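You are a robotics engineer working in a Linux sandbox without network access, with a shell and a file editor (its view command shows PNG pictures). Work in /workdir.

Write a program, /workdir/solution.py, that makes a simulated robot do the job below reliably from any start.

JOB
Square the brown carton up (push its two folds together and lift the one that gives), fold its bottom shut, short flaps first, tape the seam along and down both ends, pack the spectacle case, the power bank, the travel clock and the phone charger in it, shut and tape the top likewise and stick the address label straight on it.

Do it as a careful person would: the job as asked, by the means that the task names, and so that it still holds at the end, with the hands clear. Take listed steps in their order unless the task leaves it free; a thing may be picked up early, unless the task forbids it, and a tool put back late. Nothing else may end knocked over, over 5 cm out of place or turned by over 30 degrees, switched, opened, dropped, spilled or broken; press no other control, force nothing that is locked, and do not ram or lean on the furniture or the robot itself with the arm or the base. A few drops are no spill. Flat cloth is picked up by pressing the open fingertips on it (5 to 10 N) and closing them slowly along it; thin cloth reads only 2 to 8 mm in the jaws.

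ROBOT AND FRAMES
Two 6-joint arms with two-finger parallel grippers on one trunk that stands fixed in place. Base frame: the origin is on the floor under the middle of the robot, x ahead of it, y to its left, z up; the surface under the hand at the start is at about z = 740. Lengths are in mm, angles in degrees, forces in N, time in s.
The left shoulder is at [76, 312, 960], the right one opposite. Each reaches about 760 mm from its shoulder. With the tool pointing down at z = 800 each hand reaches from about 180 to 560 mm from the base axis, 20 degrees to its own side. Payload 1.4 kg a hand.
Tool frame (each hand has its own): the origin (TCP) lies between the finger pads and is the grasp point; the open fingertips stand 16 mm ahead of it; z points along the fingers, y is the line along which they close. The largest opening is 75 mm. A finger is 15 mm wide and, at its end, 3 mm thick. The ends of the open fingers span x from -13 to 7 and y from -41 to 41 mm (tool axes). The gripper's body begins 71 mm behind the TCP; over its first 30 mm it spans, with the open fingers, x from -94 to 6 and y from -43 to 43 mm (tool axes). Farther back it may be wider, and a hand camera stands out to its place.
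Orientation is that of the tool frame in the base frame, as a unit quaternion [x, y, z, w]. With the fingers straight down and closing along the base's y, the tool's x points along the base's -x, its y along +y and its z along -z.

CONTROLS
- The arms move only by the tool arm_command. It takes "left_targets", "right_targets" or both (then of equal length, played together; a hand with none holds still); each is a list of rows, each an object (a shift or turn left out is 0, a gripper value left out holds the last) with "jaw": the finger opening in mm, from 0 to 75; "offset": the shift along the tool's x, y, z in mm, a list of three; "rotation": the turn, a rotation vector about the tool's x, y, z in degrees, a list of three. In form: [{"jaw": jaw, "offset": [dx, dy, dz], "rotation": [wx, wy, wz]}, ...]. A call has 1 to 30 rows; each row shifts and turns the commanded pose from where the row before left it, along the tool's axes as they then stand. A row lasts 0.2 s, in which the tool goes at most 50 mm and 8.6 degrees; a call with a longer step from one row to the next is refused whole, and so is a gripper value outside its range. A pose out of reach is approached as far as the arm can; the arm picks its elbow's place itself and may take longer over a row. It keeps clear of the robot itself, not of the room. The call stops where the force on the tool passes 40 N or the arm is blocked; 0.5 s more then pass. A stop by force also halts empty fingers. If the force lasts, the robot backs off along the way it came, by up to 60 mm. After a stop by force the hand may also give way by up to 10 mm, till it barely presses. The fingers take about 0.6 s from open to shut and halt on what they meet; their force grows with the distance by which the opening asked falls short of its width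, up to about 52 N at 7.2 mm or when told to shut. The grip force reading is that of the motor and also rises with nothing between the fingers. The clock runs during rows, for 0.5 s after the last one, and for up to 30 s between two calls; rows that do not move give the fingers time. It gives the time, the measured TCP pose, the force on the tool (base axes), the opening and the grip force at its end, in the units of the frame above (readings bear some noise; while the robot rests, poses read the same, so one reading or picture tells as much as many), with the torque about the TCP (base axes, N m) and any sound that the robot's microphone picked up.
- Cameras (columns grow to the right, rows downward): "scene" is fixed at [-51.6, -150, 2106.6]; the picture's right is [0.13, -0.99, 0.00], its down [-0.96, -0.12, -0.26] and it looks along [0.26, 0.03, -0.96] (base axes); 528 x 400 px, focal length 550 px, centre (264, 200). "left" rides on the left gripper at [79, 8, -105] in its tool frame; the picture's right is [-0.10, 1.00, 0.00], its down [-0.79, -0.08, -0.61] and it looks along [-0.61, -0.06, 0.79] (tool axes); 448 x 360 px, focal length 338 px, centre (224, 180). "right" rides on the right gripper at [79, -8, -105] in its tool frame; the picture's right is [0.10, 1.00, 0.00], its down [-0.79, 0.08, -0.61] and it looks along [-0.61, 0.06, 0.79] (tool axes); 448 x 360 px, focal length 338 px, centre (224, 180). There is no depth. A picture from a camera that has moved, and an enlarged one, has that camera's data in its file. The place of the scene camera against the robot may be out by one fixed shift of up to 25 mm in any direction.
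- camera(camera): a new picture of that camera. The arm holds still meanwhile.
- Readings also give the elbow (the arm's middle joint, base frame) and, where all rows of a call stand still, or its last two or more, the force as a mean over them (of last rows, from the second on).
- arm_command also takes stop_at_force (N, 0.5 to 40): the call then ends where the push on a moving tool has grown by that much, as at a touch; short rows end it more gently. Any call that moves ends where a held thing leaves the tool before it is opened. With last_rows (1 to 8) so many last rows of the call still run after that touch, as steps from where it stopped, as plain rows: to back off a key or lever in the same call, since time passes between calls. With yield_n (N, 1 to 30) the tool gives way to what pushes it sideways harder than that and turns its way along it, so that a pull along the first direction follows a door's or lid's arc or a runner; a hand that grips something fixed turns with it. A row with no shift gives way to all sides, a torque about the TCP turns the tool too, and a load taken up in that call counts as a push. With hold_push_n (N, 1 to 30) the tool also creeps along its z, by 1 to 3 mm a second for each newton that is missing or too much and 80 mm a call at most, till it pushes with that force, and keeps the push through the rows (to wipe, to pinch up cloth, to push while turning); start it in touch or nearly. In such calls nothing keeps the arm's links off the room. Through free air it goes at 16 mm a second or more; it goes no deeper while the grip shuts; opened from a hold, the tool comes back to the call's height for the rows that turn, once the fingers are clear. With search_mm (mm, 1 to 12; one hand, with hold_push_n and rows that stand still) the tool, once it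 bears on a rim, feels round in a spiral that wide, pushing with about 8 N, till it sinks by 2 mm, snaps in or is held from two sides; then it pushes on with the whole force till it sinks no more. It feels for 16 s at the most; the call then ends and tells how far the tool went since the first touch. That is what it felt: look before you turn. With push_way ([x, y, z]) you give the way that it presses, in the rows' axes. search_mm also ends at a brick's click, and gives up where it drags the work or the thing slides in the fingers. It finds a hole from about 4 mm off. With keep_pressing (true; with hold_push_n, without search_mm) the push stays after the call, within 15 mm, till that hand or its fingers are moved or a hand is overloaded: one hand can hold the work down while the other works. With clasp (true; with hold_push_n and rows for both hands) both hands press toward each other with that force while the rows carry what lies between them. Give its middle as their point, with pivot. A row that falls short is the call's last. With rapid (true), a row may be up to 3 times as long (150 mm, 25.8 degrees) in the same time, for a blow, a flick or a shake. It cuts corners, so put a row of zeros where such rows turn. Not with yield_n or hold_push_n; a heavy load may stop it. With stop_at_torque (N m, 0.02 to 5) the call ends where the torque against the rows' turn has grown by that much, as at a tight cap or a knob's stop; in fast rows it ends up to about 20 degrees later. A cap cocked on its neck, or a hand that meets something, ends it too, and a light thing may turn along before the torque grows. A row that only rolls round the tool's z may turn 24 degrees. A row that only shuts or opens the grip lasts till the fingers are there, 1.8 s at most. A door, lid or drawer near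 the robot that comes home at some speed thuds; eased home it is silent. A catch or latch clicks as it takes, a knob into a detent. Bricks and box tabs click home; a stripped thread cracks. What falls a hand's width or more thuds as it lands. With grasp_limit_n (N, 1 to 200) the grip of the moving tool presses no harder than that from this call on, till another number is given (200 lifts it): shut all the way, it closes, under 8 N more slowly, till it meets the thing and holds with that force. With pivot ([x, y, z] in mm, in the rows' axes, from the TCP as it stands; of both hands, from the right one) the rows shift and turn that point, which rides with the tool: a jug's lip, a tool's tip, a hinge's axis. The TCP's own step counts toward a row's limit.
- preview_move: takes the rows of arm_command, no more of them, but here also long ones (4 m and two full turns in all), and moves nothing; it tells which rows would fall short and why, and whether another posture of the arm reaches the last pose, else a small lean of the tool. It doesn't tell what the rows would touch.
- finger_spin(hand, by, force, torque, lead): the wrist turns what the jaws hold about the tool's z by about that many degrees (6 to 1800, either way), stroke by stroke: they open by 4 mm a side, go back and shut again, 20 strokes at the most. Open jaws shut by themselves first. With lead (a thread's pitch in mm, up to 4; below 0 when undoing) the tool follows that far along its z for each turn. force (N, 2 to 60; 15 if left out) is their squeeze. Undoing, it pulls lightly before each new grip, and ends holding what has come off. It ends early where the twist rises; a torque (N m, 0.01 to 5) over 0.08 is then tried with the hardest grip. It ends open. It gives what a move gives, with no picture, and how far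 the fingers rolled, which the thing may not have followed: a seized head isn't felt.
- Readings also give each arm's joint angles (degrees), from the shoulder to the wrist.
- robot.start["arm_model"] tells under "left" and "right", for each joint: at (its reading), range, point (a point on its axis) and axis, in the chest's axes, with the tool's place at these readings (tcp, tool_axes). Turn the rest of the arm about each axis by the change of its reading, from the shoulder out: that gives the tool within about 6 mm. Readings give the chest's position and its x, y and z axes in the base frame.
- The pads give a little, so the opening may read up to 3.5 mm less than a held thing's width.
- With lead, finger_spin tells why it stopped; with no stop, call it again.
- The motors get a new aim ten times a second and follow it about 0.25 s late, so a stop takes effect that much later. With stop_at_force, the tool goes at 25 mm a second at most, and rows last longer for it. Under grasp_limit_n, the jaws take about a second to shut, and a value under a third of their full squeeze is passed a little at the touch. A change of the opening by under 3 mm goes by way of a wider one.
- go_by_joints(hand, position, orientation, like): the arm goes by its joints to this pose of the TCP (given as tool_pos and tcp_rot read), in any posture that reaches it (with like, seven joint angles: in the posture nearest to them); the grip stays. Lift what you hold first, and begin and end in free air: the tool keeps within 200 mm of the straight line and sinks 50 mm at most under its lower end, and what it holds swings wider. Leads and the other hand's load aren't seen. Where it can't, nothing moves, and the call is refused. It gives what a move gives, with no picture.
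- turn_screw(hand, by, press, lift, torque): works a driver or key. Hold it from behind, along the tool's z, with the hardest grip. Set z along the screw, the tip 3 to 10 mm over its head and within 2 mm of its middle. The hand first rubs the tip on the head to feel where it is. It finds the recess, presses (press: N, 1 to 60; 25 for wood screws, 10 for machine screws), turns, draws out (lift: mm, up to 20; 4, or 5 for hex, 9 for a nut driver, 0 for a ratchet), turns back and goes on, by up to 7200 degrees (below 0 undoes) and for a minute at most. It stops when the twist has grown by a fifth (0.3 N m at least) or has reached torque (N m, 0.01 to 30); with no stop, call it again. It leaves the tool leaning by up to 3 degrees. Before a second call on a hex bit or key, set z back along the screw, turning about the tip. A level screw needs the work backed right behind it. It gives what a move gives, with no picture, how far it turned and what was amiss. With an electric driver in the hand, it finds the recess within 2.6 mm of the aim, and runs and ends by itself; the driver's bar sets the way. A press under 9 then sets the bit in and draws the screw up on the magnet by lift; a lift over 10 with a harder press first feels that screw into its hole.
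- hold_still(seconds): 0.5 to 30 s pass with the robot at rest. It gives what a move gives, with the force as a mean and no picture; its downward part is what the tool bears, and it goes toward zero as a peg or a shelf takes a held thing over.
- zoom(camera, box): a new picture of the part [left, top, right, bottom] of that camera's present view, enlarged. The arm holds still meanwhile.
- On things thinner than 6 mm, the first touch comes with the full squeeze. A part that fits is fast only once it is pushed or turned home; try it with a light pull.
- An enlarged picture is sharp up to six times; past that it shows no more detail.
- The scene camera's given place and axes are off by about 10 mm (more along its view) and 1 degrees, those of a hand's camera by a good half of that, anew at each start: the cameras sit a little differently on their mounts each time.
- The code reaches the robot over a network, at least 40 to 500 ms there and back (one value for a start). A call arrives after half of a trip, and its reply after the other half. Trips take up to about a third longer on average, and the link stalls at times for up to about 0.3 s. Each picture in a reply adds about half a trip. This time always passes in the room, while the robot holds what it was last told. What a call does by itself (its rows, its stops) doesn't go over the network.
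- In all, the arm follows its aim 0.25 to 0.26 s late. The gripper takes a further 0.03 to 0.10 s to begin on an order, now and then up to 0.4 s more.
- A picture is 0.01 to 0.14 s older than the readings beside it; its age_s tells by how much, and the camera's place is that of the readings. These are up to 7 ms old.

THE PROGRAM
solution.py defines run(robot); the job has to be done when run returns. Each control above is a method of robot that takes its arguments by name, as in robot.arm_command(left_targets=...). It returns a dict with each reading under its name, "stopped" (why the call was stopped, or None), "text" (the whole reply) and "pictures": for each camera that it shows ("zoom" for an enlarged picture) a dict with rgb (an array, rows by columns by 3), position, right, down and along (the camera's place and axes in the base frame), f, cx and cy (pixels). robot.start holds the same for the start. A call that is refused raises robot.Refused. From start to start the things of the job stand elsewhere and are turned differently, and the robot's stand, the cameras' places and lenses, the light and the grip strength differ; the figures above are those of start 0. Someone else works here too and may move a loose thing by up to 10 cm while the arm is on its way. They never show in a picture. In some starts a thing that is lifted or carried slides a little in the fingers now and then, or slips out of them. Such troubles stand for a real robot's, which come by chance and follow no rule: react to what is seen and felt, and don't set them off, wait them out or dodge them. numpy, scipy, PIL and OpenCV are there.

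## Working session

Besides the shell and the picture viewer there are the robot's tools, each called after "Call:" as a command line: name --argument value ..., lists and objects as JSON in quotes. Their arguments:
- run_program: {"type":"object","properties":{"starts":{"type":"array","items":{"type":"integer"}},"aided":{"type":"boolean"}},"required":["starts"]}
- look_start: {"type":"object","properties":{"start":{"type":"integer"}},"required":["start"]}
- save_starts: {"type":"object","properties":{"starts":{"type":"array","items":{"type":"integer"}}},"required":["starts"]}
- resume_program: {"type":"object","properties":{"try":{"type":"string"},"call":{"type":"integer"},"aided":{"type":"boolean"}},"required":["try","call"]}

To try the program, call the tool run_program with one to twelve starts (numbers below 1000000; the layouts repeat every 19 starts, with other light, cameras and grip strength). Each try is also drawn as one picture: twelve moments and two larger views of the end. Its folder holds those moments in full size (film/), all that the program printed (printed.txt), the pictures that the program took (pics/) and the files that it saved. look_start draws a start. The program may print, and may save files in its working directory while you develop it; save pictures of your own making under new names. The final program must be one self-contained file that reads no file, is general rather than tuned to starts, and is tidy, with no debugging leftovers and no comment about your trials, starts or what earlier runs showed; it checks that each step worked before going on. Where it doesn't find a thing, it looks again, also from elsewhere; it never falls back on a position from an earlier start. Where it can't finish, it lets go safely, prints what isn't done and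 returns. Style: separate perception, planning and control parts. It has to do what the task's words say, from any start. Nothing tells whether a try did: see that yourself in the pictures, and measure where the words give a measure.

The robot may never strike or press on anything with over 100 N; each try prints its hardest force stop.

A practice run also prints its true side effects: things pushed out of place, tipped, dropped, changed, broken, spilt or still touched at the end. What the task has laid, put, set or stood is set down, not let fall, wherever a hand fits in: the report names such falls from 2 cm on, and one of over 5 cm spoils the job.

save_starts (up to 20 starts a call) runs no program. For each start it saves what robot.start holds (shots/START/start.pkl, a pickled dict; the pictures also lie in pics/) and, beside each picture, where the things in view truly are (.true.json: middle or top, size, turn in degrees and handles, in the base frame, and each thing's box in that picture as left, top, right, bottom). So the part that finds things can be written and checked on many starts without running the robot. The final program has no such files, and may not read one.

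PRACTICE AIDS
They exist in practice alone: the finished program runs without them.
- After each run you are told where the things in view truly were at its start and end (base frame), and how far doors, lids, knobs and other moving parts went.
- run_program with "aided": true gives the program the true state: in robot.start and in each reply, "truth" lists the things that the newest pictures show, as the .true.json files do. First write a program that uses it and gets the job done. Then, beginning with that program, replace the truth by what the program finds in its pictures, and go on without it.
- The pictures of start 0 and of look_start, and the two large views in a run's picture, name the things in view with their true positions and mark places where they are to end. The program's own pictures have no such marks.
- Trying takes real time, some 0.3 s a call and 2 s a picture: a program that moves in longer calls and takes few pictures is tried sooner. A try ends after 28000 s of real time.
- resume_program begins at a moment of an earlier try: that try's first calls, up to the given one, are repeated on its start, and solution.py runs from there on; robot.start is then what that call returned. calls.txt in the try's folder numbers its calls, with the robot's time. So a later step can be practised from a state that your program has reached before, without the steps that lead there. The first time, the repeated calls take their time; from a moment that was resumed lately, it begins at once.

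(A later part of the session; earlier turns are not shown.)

```bash
cd /workdir; for r in 015 016 017 018; do echo == $r; tail -n +3 runs/${r}_start9/solution.py | cut -c1-220; done; echo; cut -c1-150 runs/015_start9/log.txt | tail -22;  cut -c1-150 runs/017_start9/log.txt | tail -14; cut -c1-150 runs/018_start9/log.txt | tail -12
```

```text
== 015
@lab(9,('013_start9',8))
def run(L):
    for tl,tr,hl,hr in ((17,17,0,0),):
        RL=rx(-tl)@ry(-10)@DOWN; RR=rx(tr)@ry(-10)@DOWN
        c=A(*L.truth['inside']['top']); x=c[0]+45; yl=c[1]+110; yr=c[1]-260
        L.gj('right',[x,yr-30,800],RR); L.gj('left',[x,yl+25,800],RL)
        L.go(left=([x,yl+25,747],RL),right=([x,yr-30,747],RR),step=8)
        zl=L.pose('left')[0][2]+hl; zr=L.pose('right')[0][2]+hr
        for i in range(2):
            L.go(left=(L.cmd['left'][0]+[0,-3,zl-L.pose('left')[0][2]+5*(i==0)],RL),right=(L.cmd['right'][0]+[0,3,zr-L.pose('right')[0][2]+5*(i==0)],RR),step=15)
        L.go(left=(L.cmd['left'][0]+[0,-22,0],RL),right=(L.cmd['right'][0]+[0,28,0],RR),step=5)
        Pl=L.pose('left')[0];Pr=L.pose('right')[0]
        def both(F,zl,zr,**kw):
            pl=Pl+[0,0,zl]; pr=Pr+[0,0,zr]; u=unit(pl-pr)
            L.go(left=lean('left',pl,RL,-F*u+A(0,0,-1)),right=lean('right',pr,RR,F*u),step=10,turn=3,**kw)
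        both(8,0,0);both(8,0,12);both(8,0,25,wait=20)
        for F in (15,20,25,28,31,34,37):
            both(F,0,25,wait=20)
            if L.truth['left wall']['now']>5 or L.last['stopped']: break
    L.cam('scene')
== 016
@lab(9,('013_start9',8))
def run(L):
    RL=rx(-35)@ry(-10)@DOWN; RR=rx(35)@ry(-10)@DOWN
    for F,hr in ((0,0),(3,0),(10,3),(10,5),(10,7),(10,8)):
        c=A(*L.truth['inside']['top']); x=c[0]+43; yl=c[1]+110; yr=c[1]-260
        L.gj('right',[x,yr-30,790],RR); L.gj('left',[x,yl+25,790],RL)
        L.go(left=([x,yl+25,745],RL),right=([x,yr-30,745],RR),step=7)
        zl=L.pose('left')[0][2]; zr=L.pose('right')[0][2]+hr
        for i in range(2):
            L.go(left=(L.cmd['left'][0]+[0,-3,zl-L.pose('left')[0][2]+6*(i==0)],RL),right=(L.cmd['right'][0]+[0,3,zr-L.pose('right')[0][2]+6*(i==0)],RR),step=15)
        L.go(left=(L.cmd['left'][0]+[0,-14,0],RL),right=(L.cmd['right'][0]+[0,16,0],RR),step=5)
        Pl=L.pose('left')[0];Pr=L.pose('right')[0]
        def both(F,d,**kw):
            pl=Pl; pr=Pr+d; u=unit(pl-pr)
            L.go(left=lean('left',pl,RL,-F*u+A(0,0,-2)),right=lean('right',pr,RR,F*u),step=8,turn=3,**kw)
        both(F,0);both(F,[0,2,25])
        print(F,'h',round(Pl[2]-zl,1),round(Pr[2]-zr+hr,1),L.n,L.st('right'),L.ang(),L.truth['back wall']['centre'])
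        if L.truth['left wall']['now']>5: break
        both(F,0)
        L.go(left=(Pl+[0,15,10],RL),right=(Pr+[0,-15,10],RR))
    for th in (20,40,60,75):
        a=np.radians(th); both(2,[0,150*(1-np.cos(a)),145*np.sin(a)])
        print(L.n,L.st('left'),L.st('right'),L.ang())
    L.cam('scene');L.cam('right');L.cam('left')
== 017
@lab(9,('016_start9',56))
def run(L):
    RL=rx(-35)@ry(-10)@DOWN; RR=rx(35)@ry(-10)@DOWN
    Pl=L.pose('left')[0];Pr=L.pose('right')[0]-[0,0,20]
    def both(F,d,RL=RL,dl=0,**kw):
        pl=Pl+dl; pr=Pr+d; u=unit(pl-pr)
        L.go(left=lean('left',pl,RL,-F*u+A(0,0,-2)),right=lean('right',pr,RR,F*u),step=8,turn=3,**kw)
        print(L.n,L.st('left'),L.st('right'),L.ang())
    both(18,[0,0,25],wait=5); both(5,[0,0,25])
    def arc(th,F=2,**kw):
        a=np.radians(th); both(F,[0,150*(1-np.cos(a)),140*np.sin(a)],**kw)
    arc(20);arc(40)
    k=dict(RL=rx(-55)@ry(-10)@DOWN,dl=A(0,0,3))
    arc(60,**k);arc(75,**k);arc(90,**k)
    L.cam('scene');L.cam('right');L.cam('left')
    def back():
        p=L.cmd['right'][0].copy()
        for i in range(4):
            L.mv('right',d=[0,-25,-5],step=8);print(L.n,L.st('right'),L.ang())
        L.call('hold_still',seconds=10);print(L.ang())
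        L.mv('right',p,step=8)
    back()
    arc(105,**k);arc(120,**k)
    L.call('hold_still',seconds=5)
    L.cam('scene');L.cam('right');L.cam('left')
    back()
== 018
@lab(9,('017_start9',63))
def run(L):
    RR=rx(35)@ry(-10)@DOWN
    P=L.pose('right')[0]
    def arc(th,F,**kw):
        a=np.radians(th); u=A(0,-np.cos(a),np.sin(a)); p=P+150*u-[0,5,150]
        L.go(right=lean('right',p,RR,-F*u),step=8,turn=3,**kw); print(L.n,th,L.st('right'),L.ang())
    arc(95,4)
    L.mv('left',d=[0,20,60]); L.mv('left',d=[0,150,80])
    for th in(105,115,125,135): arc(th,4)
    L.cam('scene');L.cam('left')
    for th in(125,115,105,95,85): arc(th,0)
    L.mv('right',d=[0,-40,20],step=8);print(L.n,L.st('right'),L.ang())
    L.mv('right',d=[0,-40,20],step=8);print(L.n,L.st('right'),L.ang())
    L.call('hold_still',seconds=10);print(L.ang())
    L.cam('scene')

9 gj r p340,-437,798 e0,-2,-2 r0,0,0 F4,-5,-1 w0 
10 gj l p343,-11,806 e3,-1,6 r0,-1,0 F-2,1,3 w0 
11 l p343,-12,755 e3,-2,8 r0,-1,0 F1,0,4 w0 ; r p342,-440,755 e2,-5,8 r-1,0,0 F-2,-1,5 w0 bw:178 lw:2 
12 l p342,-13,755 e2,0,3 r0,-1,0 F-2,2,1 w0 ; r p342,-439,755 e2,-7,3 r-1,-1,0 F3,-4,3 w0 bw:178 lw:2 
13 l p342,-14,755 e2,2,3 r0,-1,0 F-4,3,2 w0 ; r p342,-439,755 e2,-10,4 r-1,-1,0 F2,-5,2 w0 bw:178 lw:2 
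14 l p341,-34,755 e1,4,3 r0,0,0 F-2,4,2 w0 ; r p346,-425,756 e6,-24,4 r-5,-1,0 F2,-7,4 w0 bw:178 lw:2 
15 l p340,-37,757 e-10,44,-23 r10,3,2 F-2,8,1 w0 ; r p345,-420,757 e17,-38,-4 r-10,-4,1 F-1,-6,1 w0 bw:178 lw:2 
16 l p340,-37,757 e-11,45,-24 r10,3,2 F-2,7,0 w0 ; r p343,-420,761 e14,-38,-12 r-9,-3,1 F1,-6,-3 w0 bw:178 lw:2 
17 l p340,-37,757 e-11,45,-25 r10,3,2 F-3,7,1 w0 ; r p341,-419,775 e12,-37,-11 r-9,-3,1 F1,-6,-2 w0 bw:178 lw:2 
18 l p340,-40,758 e-15,85,-57 r20,6,4 F0,12,1 w0 ; r p341,-417,778 e27,-69,-18 r-17,-7,2 F2,-14,-2 w0 bw:178 lw:2 
19 l p340,-34,756 e-16,118,-87 r28,7,6 F-1,2,-1 w0 ; r p346,-432,776 e42,-106,-30 r-27,-11,4 F0,-2,2 w0 bw:178 lw:2 stopped in row 24 (left hand): the
62 l p338,-24,753 e3,9,-4 r2,1,1 F1,3,3 w0 ; r p341,-316,896 e8,-12,3 r-2,-2,-1 F3,-6,4 w0 bw:106.9 lw:73.1 
63 l p338,-24,753 e3,9,-5 r2,1,2 F0,5,3 w0 ; r p341,-268,904 e8,-2,6 r1,-2,-1 F4,-5,5 w0 bw:87.8 lw:92.2 
67 r p340,-288,902 e8,3,9 r1,-2,-1 F-3,1,5 w0 bw:94.8 lw:85.2 rw:85.2 C339,-147,745 y-89 t2 
68 r p339,-313,897 e7,2,9 r1,-2,-1 F-2,1,3 w0 bw:105.1 lw:74.9 rw:74.9 C339,-147,745 y-89 t2 
69 r p339,-341,886 e7,0,3 r0,-2,0 F-2,2,1 w0 bw:116.5 lw:63.5 rw:63.5 C338,-147,745 y-89 t2 
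70 r p333,-362,878 e0,3,1 r0,0,0 F-5,7,-1 w0 bw:144.7 lw:35.3 rw:35.3 C337,-150,745 y-89 t2 
72 r p333,-268,895 e1,-3,-3 r0,0,0 F4,-3,0 w0 bw:145.3 lw:34.7 rw:34.7 C337,-151,746 y-89 t2 
73 l p338,-29,755 e2,4,-2 r1,0,1 F-1,2,3 w0 ; r p334,-229,891 e2,-2,-1 r0,0,0 F3,-3,0 w0 bw:145.3 lw:34.7 rw:34.7 C337,-151,746 y-89 t2 
74 l p338,-29,755 e2,4,-3 r1,0,1 F0,2,3 w0 ; r p334,-193,878 e1,-1,-1 r0,0,0 F3,-2,0 w0 bw:145.3 lw:34.7 rw:34.7 C337,-151,746 y-89 t2 
79 r p333,-217,874 e0,-1,0 r0,0,0 F-4,2,0 w0 bw:145.3 lw:34.7 C337,-152,745 y-89 t2 
80 r p331,-242,868 e-2,0,-1 r-1,0,0 F-3,2,-1 w0 bw:145.3 lw:34.7 C337,-152,745 y-89 t2 
81 r p331,-267,862 e-2,0,-2 r-1,0,0 F-6,4,-1 w0 bw:145.3 lw:34.7 C337,-152,745 y-89 t2 
82 r p331,-292,858 e-1,0,-1 r-1,0,0 F-2,3,0 w0 bw:145.3 lw:34.7 C337,-152,745 y-89 t2 
84 r p333,-193,877 e1,-1,-1 r0,0,0 F5,-2,-1 w0 bw:145.3 lw:34.7 C337,-153,745 y-89 t2 
66 l p335,136,891 e-1,-1,-7 r1,1,0 F1,-2,-3 w0 bw:86.9 lw:93.1 rw:93.1 C338,-146,742 y-88 t0 
67 r p341,-236,901 e3,7,13 r3,-1,0 F2,-4,5 w0 bw:77.8 lw:102.2 rw:102.2 C338,-146,742 y-88 t0 
68 r p341,-210,893 e3,11,14 r5,0,0 F3,-1,5 w0 bw:67.2 lw:112.8 rw:112.8 C338,-146,742 y-88 t0 
69 r p341,-187,883 e3,12,17 r5,-1,1 F-4,0,6 w0 bw:58 lw:122 rw:122 C338,-146,742 y-88 t0 
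70 r p343,-171,864 e6,9,15 r3,-1,0 F0,1,6 w0 bw:45.2 lw:134.8 rw:134.8 C339,-157,742 y-88 t0 
73 r p339,-185,873 e-2,2,-4 r0,1,0 F-4,1,-3 w0 bw:49.8 lw:130.2 rw:130.2 
74 r p339,-207,887 e-2,3,-3 r0,1,0 F0,2,0 w0 bw:59.4 lw:120.6 rw:120.6 
75 r p338,-231,897 e-2,3,-2 r0,1,0 F0,2,-2 w0 bw:69.3 lw:110.7 rw:110.7 
76 r p339,-258,904 e-2,2,1 r0,0,0 F-6,4,-1 w0 bw:79.8 lw:100.2 rw:100.2 
77 r p339,-284,905 e-2,2,1 r0,0,0 F-4,3,1 w0 bw:89.6 lw:90.4 rw:90.4 
78 r p339,-323,924 e-1,3,1 r0,0,0 F-3,2,0 w0 bw:98.3 lw:81.7 rw:81.7 
79 r p340,-362,945 e-1,4,2 r0,0,0 F-6,6,-2 w0 bw:98.3 lw:81.7 rw:81.7 
```

```bash
cd /workdir; ls; ls dev; ls runs | tail -20
```

```text
dev
pics
runs
shots
solution.py
start0
v
__pycache__
cal.py
cal2.py
cal3.py
cal4.py
cal5.py
cal6.py
dry.py
geo.py
gun.py
k0.py
kin.py
lab.py
mont.py
pic.py
show.sh
t.py
028_start9
029_start9
030_start9
031_start9
032_start9
033_start9
034_start9
035_start9
036_start9
037_start9
038_start9
039_start9
040_start9
041_start9
042_start9
043_start9
044_start12
044_start2
044_start5
044_start9
```

```bash
cd /workdir; cat dev/kin.py dev/lab.py dev/geo.py dev/gun.py
```

```text
import numpy as np
from scipy.spatial.transform import Rotation as Rot
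SIDE={'left':1,'right':-1}
LIM=np.array([[-148,173],[-88,118],[2,175],[-88,88],[2,178],[-118,118]],float)
def rx(a): a=np.radians(a); c,s=np.cos(a),np.sin(a); return np.array([[1,0,0],[0,c,-s],[0,s,c]])
def ry(a): a=np.radians(a); c,s=np.cos(a),np.sin(a); return np.array([[c,0,s],[0,1,0],[-s,0,c]])
def rz(a): a=np.radians(a); c,s=np.cos(a),np.sin(a); return np.array([[c,-s,0],[s,c,0],[0,0,1]])
R0=np.array([[0,0,1],[0,1,0],[-1,0,0.]])
DOWN=np.diag([-1.,1,-1])
L2=np.hypot(245,60); A2=np.degrees(np.arctan2(60,245))
def unit(v): v=np.asarray(v,float); return v/np.linalg.norm(v)
def frame(z,x):
    z=unit(z); x=np.asarray(x,float); x=unit(x-z*(x@z)); return np.column_stack([x,np.cross(z,x),z])
def fk(h,q):
    s=SIDE[h]; b=np.array([60,300*s,960.]); R=rz(-s*q[0])
    sh=b+R@[20,0,0]; R=R@ry(q[1]); el=sh+R@[0,0,264]; R=R@ry(q[2]-90); w0=el+R@[245,0,60]
    R=R@ry(q[3]); w=w0+R@[74,0,0]; R=R@rz(s*(q[4]-90))@rx(-s*q[5])@R0
    return w+R@[44,0,166.3],R,(sh,el,w0,w)
def ik(h,p,R):
    s=SIDE[h]; w=np.asarray(p,float)-R@[44,0,166.3]-[60,300*s,960]
    az=np.degrees(np.arctan2(w[1],w[0])); M=rz(-az)@R@R0.T; z=M[:,0]
    b=np.degrees(np.arcsin(np.clip(z[1],-1,1))); a=np.degrees(np.arctan2(-z[2],z[0]))
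    if a<-120:a+=360
    N=rz(-b)@ry(-a)@M; roll=np.degrees(np.arctan2(N[2,1],N[1,1]))
    r=np.hypot(w[0],w[1])-20-74*np.cos(np.radians(a)); hh=w[2]+74*np.sin(np.radians(a)); d=np.hypot(r,hh)
    c=(d*d-264**2-L2**2)/(2*264*L2)
    if abs(c)>1: return None
    bend=np.arccos(c); q2=np.degrees(np.arctan2(r,hh)-np.arctan2(L2*np.sin(bend),264+L2*np.cos(bend)))
    q3=np.degrees(bend)+A2
    return np.array([-s*az,q2,q3,a-q2-(q3-90),90+s*b,-s*roll])
def margin(h,p,R):
    q=ik(h,p,R)
    if q is None: return -99
    return min((q-LIM[:,0]).min(),(LIM[:,1]-q).min(),q[2]-A2-5)
def jac(h,q):
    """6x6: tool twist (m, rad) per rad"""
    p,R,_=fk(h,q); J=np.zeros((6,6))
    for i in range(6):
        d=np.array(q,float); d[i]+=.01; p2,R2,_=fk(h,d)
        J[:3,i]=(p2-p)/1000/np.radians(.01); J[3:,i]=Rot.from_matrix(R2@R.T).as_rotvec()/np.radians(.01)
    return J
KP=np.array([80,80,80,10,10,10.])
def lean(h,p,R,F,at=(0,0,12),M=(0,0,0)):
    """pose to command so that the tool at (p,R) pushes with F at its point `at`"""
    q=ik(h,p,R); F=np.array(F,float); w=np.r_[F,np.cross(R@np.array(at)/1000,F)+M]
    return fk(h,q+np.degrees(jac(h,q).T@w/KP))[:2]
"""experiment helpers (development only)"""
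from kin import *
import json,time,pickle,os,cv2
np.set_printoptions(precision=1,suppress=True,linewidth=170)
def A(*v): return np.array(v,float)
def proj(p,X):
    d=np.array(X,float)-p['position']; z=d@p['along']
    return np.stack([p['cx']+p['f']*(d@p['right'])/z, p['cy']+p['f']*(d@p['down'])/z],-1)
def rv(R): return np.degrees(Rot.from_matrix(R).as_rotvec())
def rot(v): return Rot.from_rotvec(np.radians(v)).as_matrix()
class Lab:
    def __init__(s,robot):
        s.r=robot; s.last=robot.start; s.truth={}; s.t0=time.time(); s.f=open('log.txt','w'); s.hist=[]; s.n=0
        s.cmd={h:s.pose(h) for h in SIDE} if 'left_tool_pos' in s.last else {}
        s.take(robot.start)
    def restore(s,run,call):
        H=pickle.load(open(f'/workdir/runs/{run}/hist.pkl','rb'))
        e=[e for e in H if e['n']==call][-1]; s.cmd=dict(e['cmd']); s.n=call; s.truth=dict(e['truth']); s.last=e['last']
        s.hist=[e for e in H if e['n']<=call]
    def log(s,*a): print(*a,file=s.f,flush=True)
    def take(s,r):
        if 'left_tool_pos' in r: s.last={k:v for k,v in r.items() if k not in('pictures','truth')}
        for t in r.get('truth') or []: s.truth[t['name'].replace('brown carton ','')]=dict(t,n=s.n)
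        s.hist.append(dict(n=s.n,cmd=dict(s.cmd),truth=dict(s.truth),last=s.last))
        return r
    def done(s):
        pickle.dump(s.hist,open('hist.pkl','wb')); print('real',round(time.time()-s.t0),'calls',s.n)
    def call(s,name,**kw):
        r=getattr(s.r,name)(**kw); s.n+=1; return s.take(r)
    def pose(s,h): return np.array(s.last[h+'_tool_pos']),Rot.from_quat(s.last[h+'_tcp_rot']).as_matrix()
    def st(s,h):
        p,R=s.pose(h); c,C=s.cmd[h]
        I=lambda v:','.join('%.0f'%x for x in np.round(v)+0.)
        return f"{h[0]} p{I(p)} e{I(p-c)} r{I(rv(R@C.T))} F{I(s.last[h+'_force'])} w{s.last[h+'_width']:.0f}"
    def extra(s):
        return ' | '.join(l for l in s.last['text'].split('\n') if not l.startswith(('left_','right_','chest','clock','left joints','right joints','stops so far')))
    def ang(s):
        o=[]
        for k,t in s.truth.items():
            if 'now' in t and t['n']==s.n and abs(t['now'])>1: o.append(''.join(w[0] for w in k.split())+':%g'%t['now'])
        t=s.truth.get('brown carton')
        return ' '.join(sorted(o))+(" C%d,%d,%d y%d t%d"%(*t['centre'],t['yaw'],t['tilt']) if t and t['n']==s.n else '')
    def gj(s,h,p,R):
        old=s.cmd[h]; s.cmd[h]=(np.array(p,float),R)
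        try: r=s.call('go_by_joints',hand=h,position=list(map(float,p)),orientation=Rot.from_matrix(R).as_quat().tolist())
        except s.r.Refused as e: s.cmd[h]=old; print('gj refused',h,p,ik(h,p,R),e); return None
        s.log(s.n,'gj',s.st(h),s.extra()); return r
    def go(s,left=None,right=None,step=30,turn=7,wait=0,**kw):
        """left/right: list of (p,R[,jaw]) way points, played together"""
        W={h:(w if isinstance(w,list) else [w]) for h,w in(('left',left),('right',right)) if w is not None}
        rows={h:[] for h in W}; poses={h:[] for h in W}; cur=dict(s.cmd); worst={h:99 for h in W}
        for k in range(len(next(iter(W.values())))):
            n=1
            for h in W: n=max(n,int(np.ceil(max(np.linalg.norm(W[h][k][0]-cur[h][0])/step,np.linalg.norm(rv(cur[h][1].T@W[h][k][1]))/turn))))
            for h in W:
                p0,R0_=cur[h]; w=W[h][k]; d=rv(R0_.T@w[1]); pp,RR=p0,R0_
                for i in range(1,n+1):
                    p=p0+(np.array(w[0],float)-p0)*i/n; R=R0_@rot(d*i/n)
                    row={'offset':(RR.T@(p-pp)).tolist(),'rotation':(d/n).tolist()}
                    if len(w)>2: row['jaw']=w[2]
                    rows[h].append(row); poses[h].append((p,R)); pp,RR=p,R
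                    m=margin(h,p,R)
                    if m<min(0,worst[h]): worst[h]=m; bad=(h,p,ik(h,p,R))
                cur[h]=(pp,RR)
        if min(worst.values())<0: print('UNREACH',s.n+1,bad)
        for h in W: rows[h]+=[{'offset':[0,0,0]}]*wait; poses[h]+=[poses[h][-1]]*wait
        N=len(rows[h])
        for a in range(0,N,30):
            for h in W: s.cmd[h]=poses[h][min(N,a+30)-1]
            r=s.call('arm_command',**{h+'_targets':rows[h][a:a+30] for h in W},**kw)
            s.log(s.n,' ; '.join(s.st(h) for h in W),s.ang(),s.extra())
            if r['stopped']:
                print(s.n,'STOP',r['stopped'])
                for h in W: s.cmd[h]=s.pose(h)
                s.hist[-1]['cmd']=dict(s.cmd)
                break
        return r
    def mv(s,h,p=None,R=None,jaw=None,d=None,**kw):
        p=s.cmd[h][0] if p is None else np.array(p,float); R=s.cmd[h][1] if R is None else R
        if d is not None: p=p+d
        return s.go(**{h:(p,R) if jaw is None else (p,R,jaw)},**kw)
    def jm(s,h,p,R,jaw=None,**kw):
        a=ik(h,*s.cmd[h]); b=ik(h,p,R); n=int(np.abs(b-a).max()/5)+1
        return s.go(**{h:[fk(h,a+(b-a)*i/n)[:2]+(() if jaw is None else (jaw,)) for i in range(1,n+1)]},step=45,turn=8,**kw)
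    def jaw(s,h,w,**kw):
        r=s.call('arm_command',**{h+'_targets':[{'jaw':w}]},**kw); s.log(s.n,'jaw',s.st(h),s.last[h+'_grip_force'],s.ang(),s.extra()); return r
    def cam(s,c): return s.call('camera',camera=c)['pictures'][c]
    def zoomat(s,X,rad,scene=None):
        p=scene or s.scene; u=proj(p,X); k=rad*p['f']/np.linalg.norm(np.array(X)-p['position'])
        b=[max(0,u[0]-k*1.32),max(0,u[1]-k),min(528,u[0]+k*1.32),min(400,u[1]+k)]
        return s.call('zoom',camera='scene',box=[int(v) for v in b])['pictures']['zoom']
def lab(start,resume=None):
    def deco(fn):
        def run(robot):
            L=Lab(robot); L.scene=pickle.load(open(f'/workdir/shots/{start}/start.pkl','rb'))['pictures']['scene']
            if resume: L.restore(*resume)
            try: fn(L)
            finally: L.done()
        return run
    return deco
from gun import *
def hand(h,w=0):
    S=[]
    for s in(-1,1):
        S+=[(x,s*(w/2+t),z,r) for x,z,t,r in((2,11,1,5),(-3,-2,1,9),(-6,-18,2,13),(-25,-28,3,13),(-8,-42,5,16),(-38,-45,5,18),(-70,-52,4,18))]
    S+=[(x,y,-69,17) for x in(-78,-44,-10) for y in(-27,0,27)]+[(-44,0,-100,31),(-44,0,-130,31),(-44,0,-166,38),(0,0,-115,15),(35,0,-115,15),(75,8*SIDE[h],-112,22)]
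    return np.array(S,float)
GUN=np.array([(0,0,z,13) for z in(-15,0,15)]+[(-106,60,0,60),(-35,15,0,28)]+[(x,32,0,17) for x in range(-170,-296,-22)]+[(-160,65,-26,15)],float)
def arm(h,q,w=0,g=None):
    p,R,(sh,el,w0,wr)=fk(h,q); S=hand(h,w)
    if g is not None: S=np.vstack([S,np.c_[(GUN[:,:3]-g.p)@g.R,GUN[:,3]]])
    S[:,:3]=S[:,:3]@R.T+p
    d=unit(w0-el); n=unit(np.cross(np.cross(d,[0,0,1]),d)); k=el+n*58+d*14
    return np.vstack([S,[[*(sh+(el-sh)*t),40] for t in np.linspace(0,1,7)],[[*(k+(w0-k)*t),36] for t in np.linspace(.1,1,7)]])
def gap(a,b): return (np.linalg.norm(a[:,None,:3]-b[None,:,:3],axis=2)-a[:,None,3]-b[None,:,3]).min()

def boxgap(S,c,R,half):
    d=np.abs((S[:,:3]-c)@R)-half
    return (np.linalg.norm(np.maximum(d,0),axis=1)+np.minimum(d.max(1),0)-S[:,3]).min()
def world(L):
    B=[(A(600,0,640),np.eye(3),A(600,1500,100)),(A(-50,0,871),np.eye(3),A(200,450,22)),(A(0,0,1200),np.eye(3),A(90,90,400))]
    for k,t in L.truth.items():
        if k in('spectacle case','power bank','travel clock','phone charger','label feeder'): B.append((A(*t['centre']),rz(t['yaw']),A(*t['size'])/2))
    t=L.truth['carton leaflet']; B.append((A(*t['centre'])+[-34,0,0],rz(t['yaw']+90)@ry(15),A(3,210,148)))
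    return B
def plan(L,h,p,R,boxes=(),g=None,m=12,w=0):
    o='left' if h=='right' else 'right'; O=arm(o,ik(o,*L.pose(o)),24,g if o=='right' else None); B=world(L)+list(boxes)
    def cl(q):
        S=arm(h,q,w,g if h=='right' else None); T=S[np.linalg.norm(S[:,:3]-[80,300*SIDE[h],960],axis=1)>100]
        return min([gap(S,O)]+[boxgap(T,*b) for b in B])
    a=ik(h,*L.cmd[h]); b=ik(h,p,R); m=min(m,cl(a)-1,cl(b)-1); print('! clear',round(cl(a)),round(cl(b)),b)
    def ok(a,b): return all(cl(a+(b-a)*t)>m for t in np.linspace(0,1,int(np.abs(b-a).max()/3)+2))
    rng=np.random.default_rng(0); path=[a,b] if ok(a,b) else None
    for i in range(3000):
        if path: break
        v=np.clip(a+(b-a)*rng.random()+rng.normal(size=6)*(8+i/30),LIM[:,0]+3,LIM[:,1]-3); v[2]=max(v[2],25)
        if cl(v)>m and ok(a,v) and ok(v,b): path=[a,v,b]
    for q in path[1:]: L.jm(h,*fk(h,q)[:2],jaw=None if g and h=='right' else w)
from lab import *
G0=np.array([[0,0,-1],[0,-1,0],[-1,0,0.]]).T
class Gun:
    def __init__(s,tau=0,gx=-190,gz=-10):
        t=np.radians(tau); s.R=rz(2.2)@frame([np.sin(t),0,-np.cos(t)],[1,0,0]); s.p=A(gx,32+(gx+165)*.038,gz)
        s.com=s.R.T@(A(-125,48,0)-s.p); s.roller=s.R.T@(-s.p)
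    def tool(s,o,G): return np.array(o,float)+G@s.p,G@s.R
    def work(s,psi,phi): return rz(psi)@rx(-phi)@G0
    def of(s,p,R): G=R@s.R.T; return p-G@s.p,G
    def cmd(s,o,G,F=(0,0,0),W=3.7):
        p,R=s.tool(o,G); M=np.cross(R@(s.com-s.roller)/1000,[0,0,W])
        return lean('right',p,R,A(*F)+[0,0,W],at=s.roller,M=M)
def look(h,X,d,dist,x=None):
    """tool pose whose camera looks at X along d"""
    s=SIDE[h]; al=unit([-.61,-.06*s,.79]); C=frame(al,[1,0,0])
    Rs=[frame(d,x)@C.T] if x is not None else [frame(d,[1,.3,.1])@rz(a)@C.T for a in range(0,360,10)]
    return max([(np.array(X,float)-unit(d)*dist-R@[79,8*s,-105],R) for R in Rs],key=lambda c:margin(h,*c))
def trueroller(L,g):
    t=L.truth['red tape gun']; o,G=g.of(*L.pose('right')); c=A(*t['centre']); d=unit(A(*t['handles'][0])-c); m=unit(G@[-93.3,-16.8,0])
    G2=Rot.align_vectors([d],[m])[0].as_matrix()@G
    return c+G2@[141.5,-51,0],G2
BAND=A(.3,.83,.48,.35,.42,.42)
class Taper:
    def __init__(s,L,W,psi):
        s.L=L; s.W=A(W[0],W[1],0); s.psi=psi; s.g=g=Gun(15,-198,2); g.p[1]-=14; g.roller=g.R.T@-g.p; s.off=np.zeros(6); s.q=None; s.x=0
    def go(s,y,z,phi,F=(0,0),q=0,step=8,**k):
        L,g=s.L,s.g; o=s.W+rz(s.psi)@[s.x,y,z]; G=g.work(s.psi,phi)
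        q0=ik('right',*g.tool(o,G))
        if s.q is not None: s.off=np.clip(s.off+2*(q0-s.q),-BAND,BAND)
        s.q=q0; c=fk('right',ik('right',*g.cmd(o,G,rz(s.psi)@[0,*F]))+s.off)[:2]
        L.go(right=c,step=step,turn=4,**k); o,G=trueroller(L,g); loc=lambda o:(rz(-s.psi)@(o-s.W)).round().astype(int)
        if not q or L.extra(): print(L.n,(y,z,phi,F),loc(g.of(*L.pose('right'))[0]),'true',loc(o),rv(G@g.work(s.psi,0).T).round().astype(int),'F',A(*L.last['right_force']).round().astype(int),L.truth['brown carton']['centre'][:2],L.extra())
```

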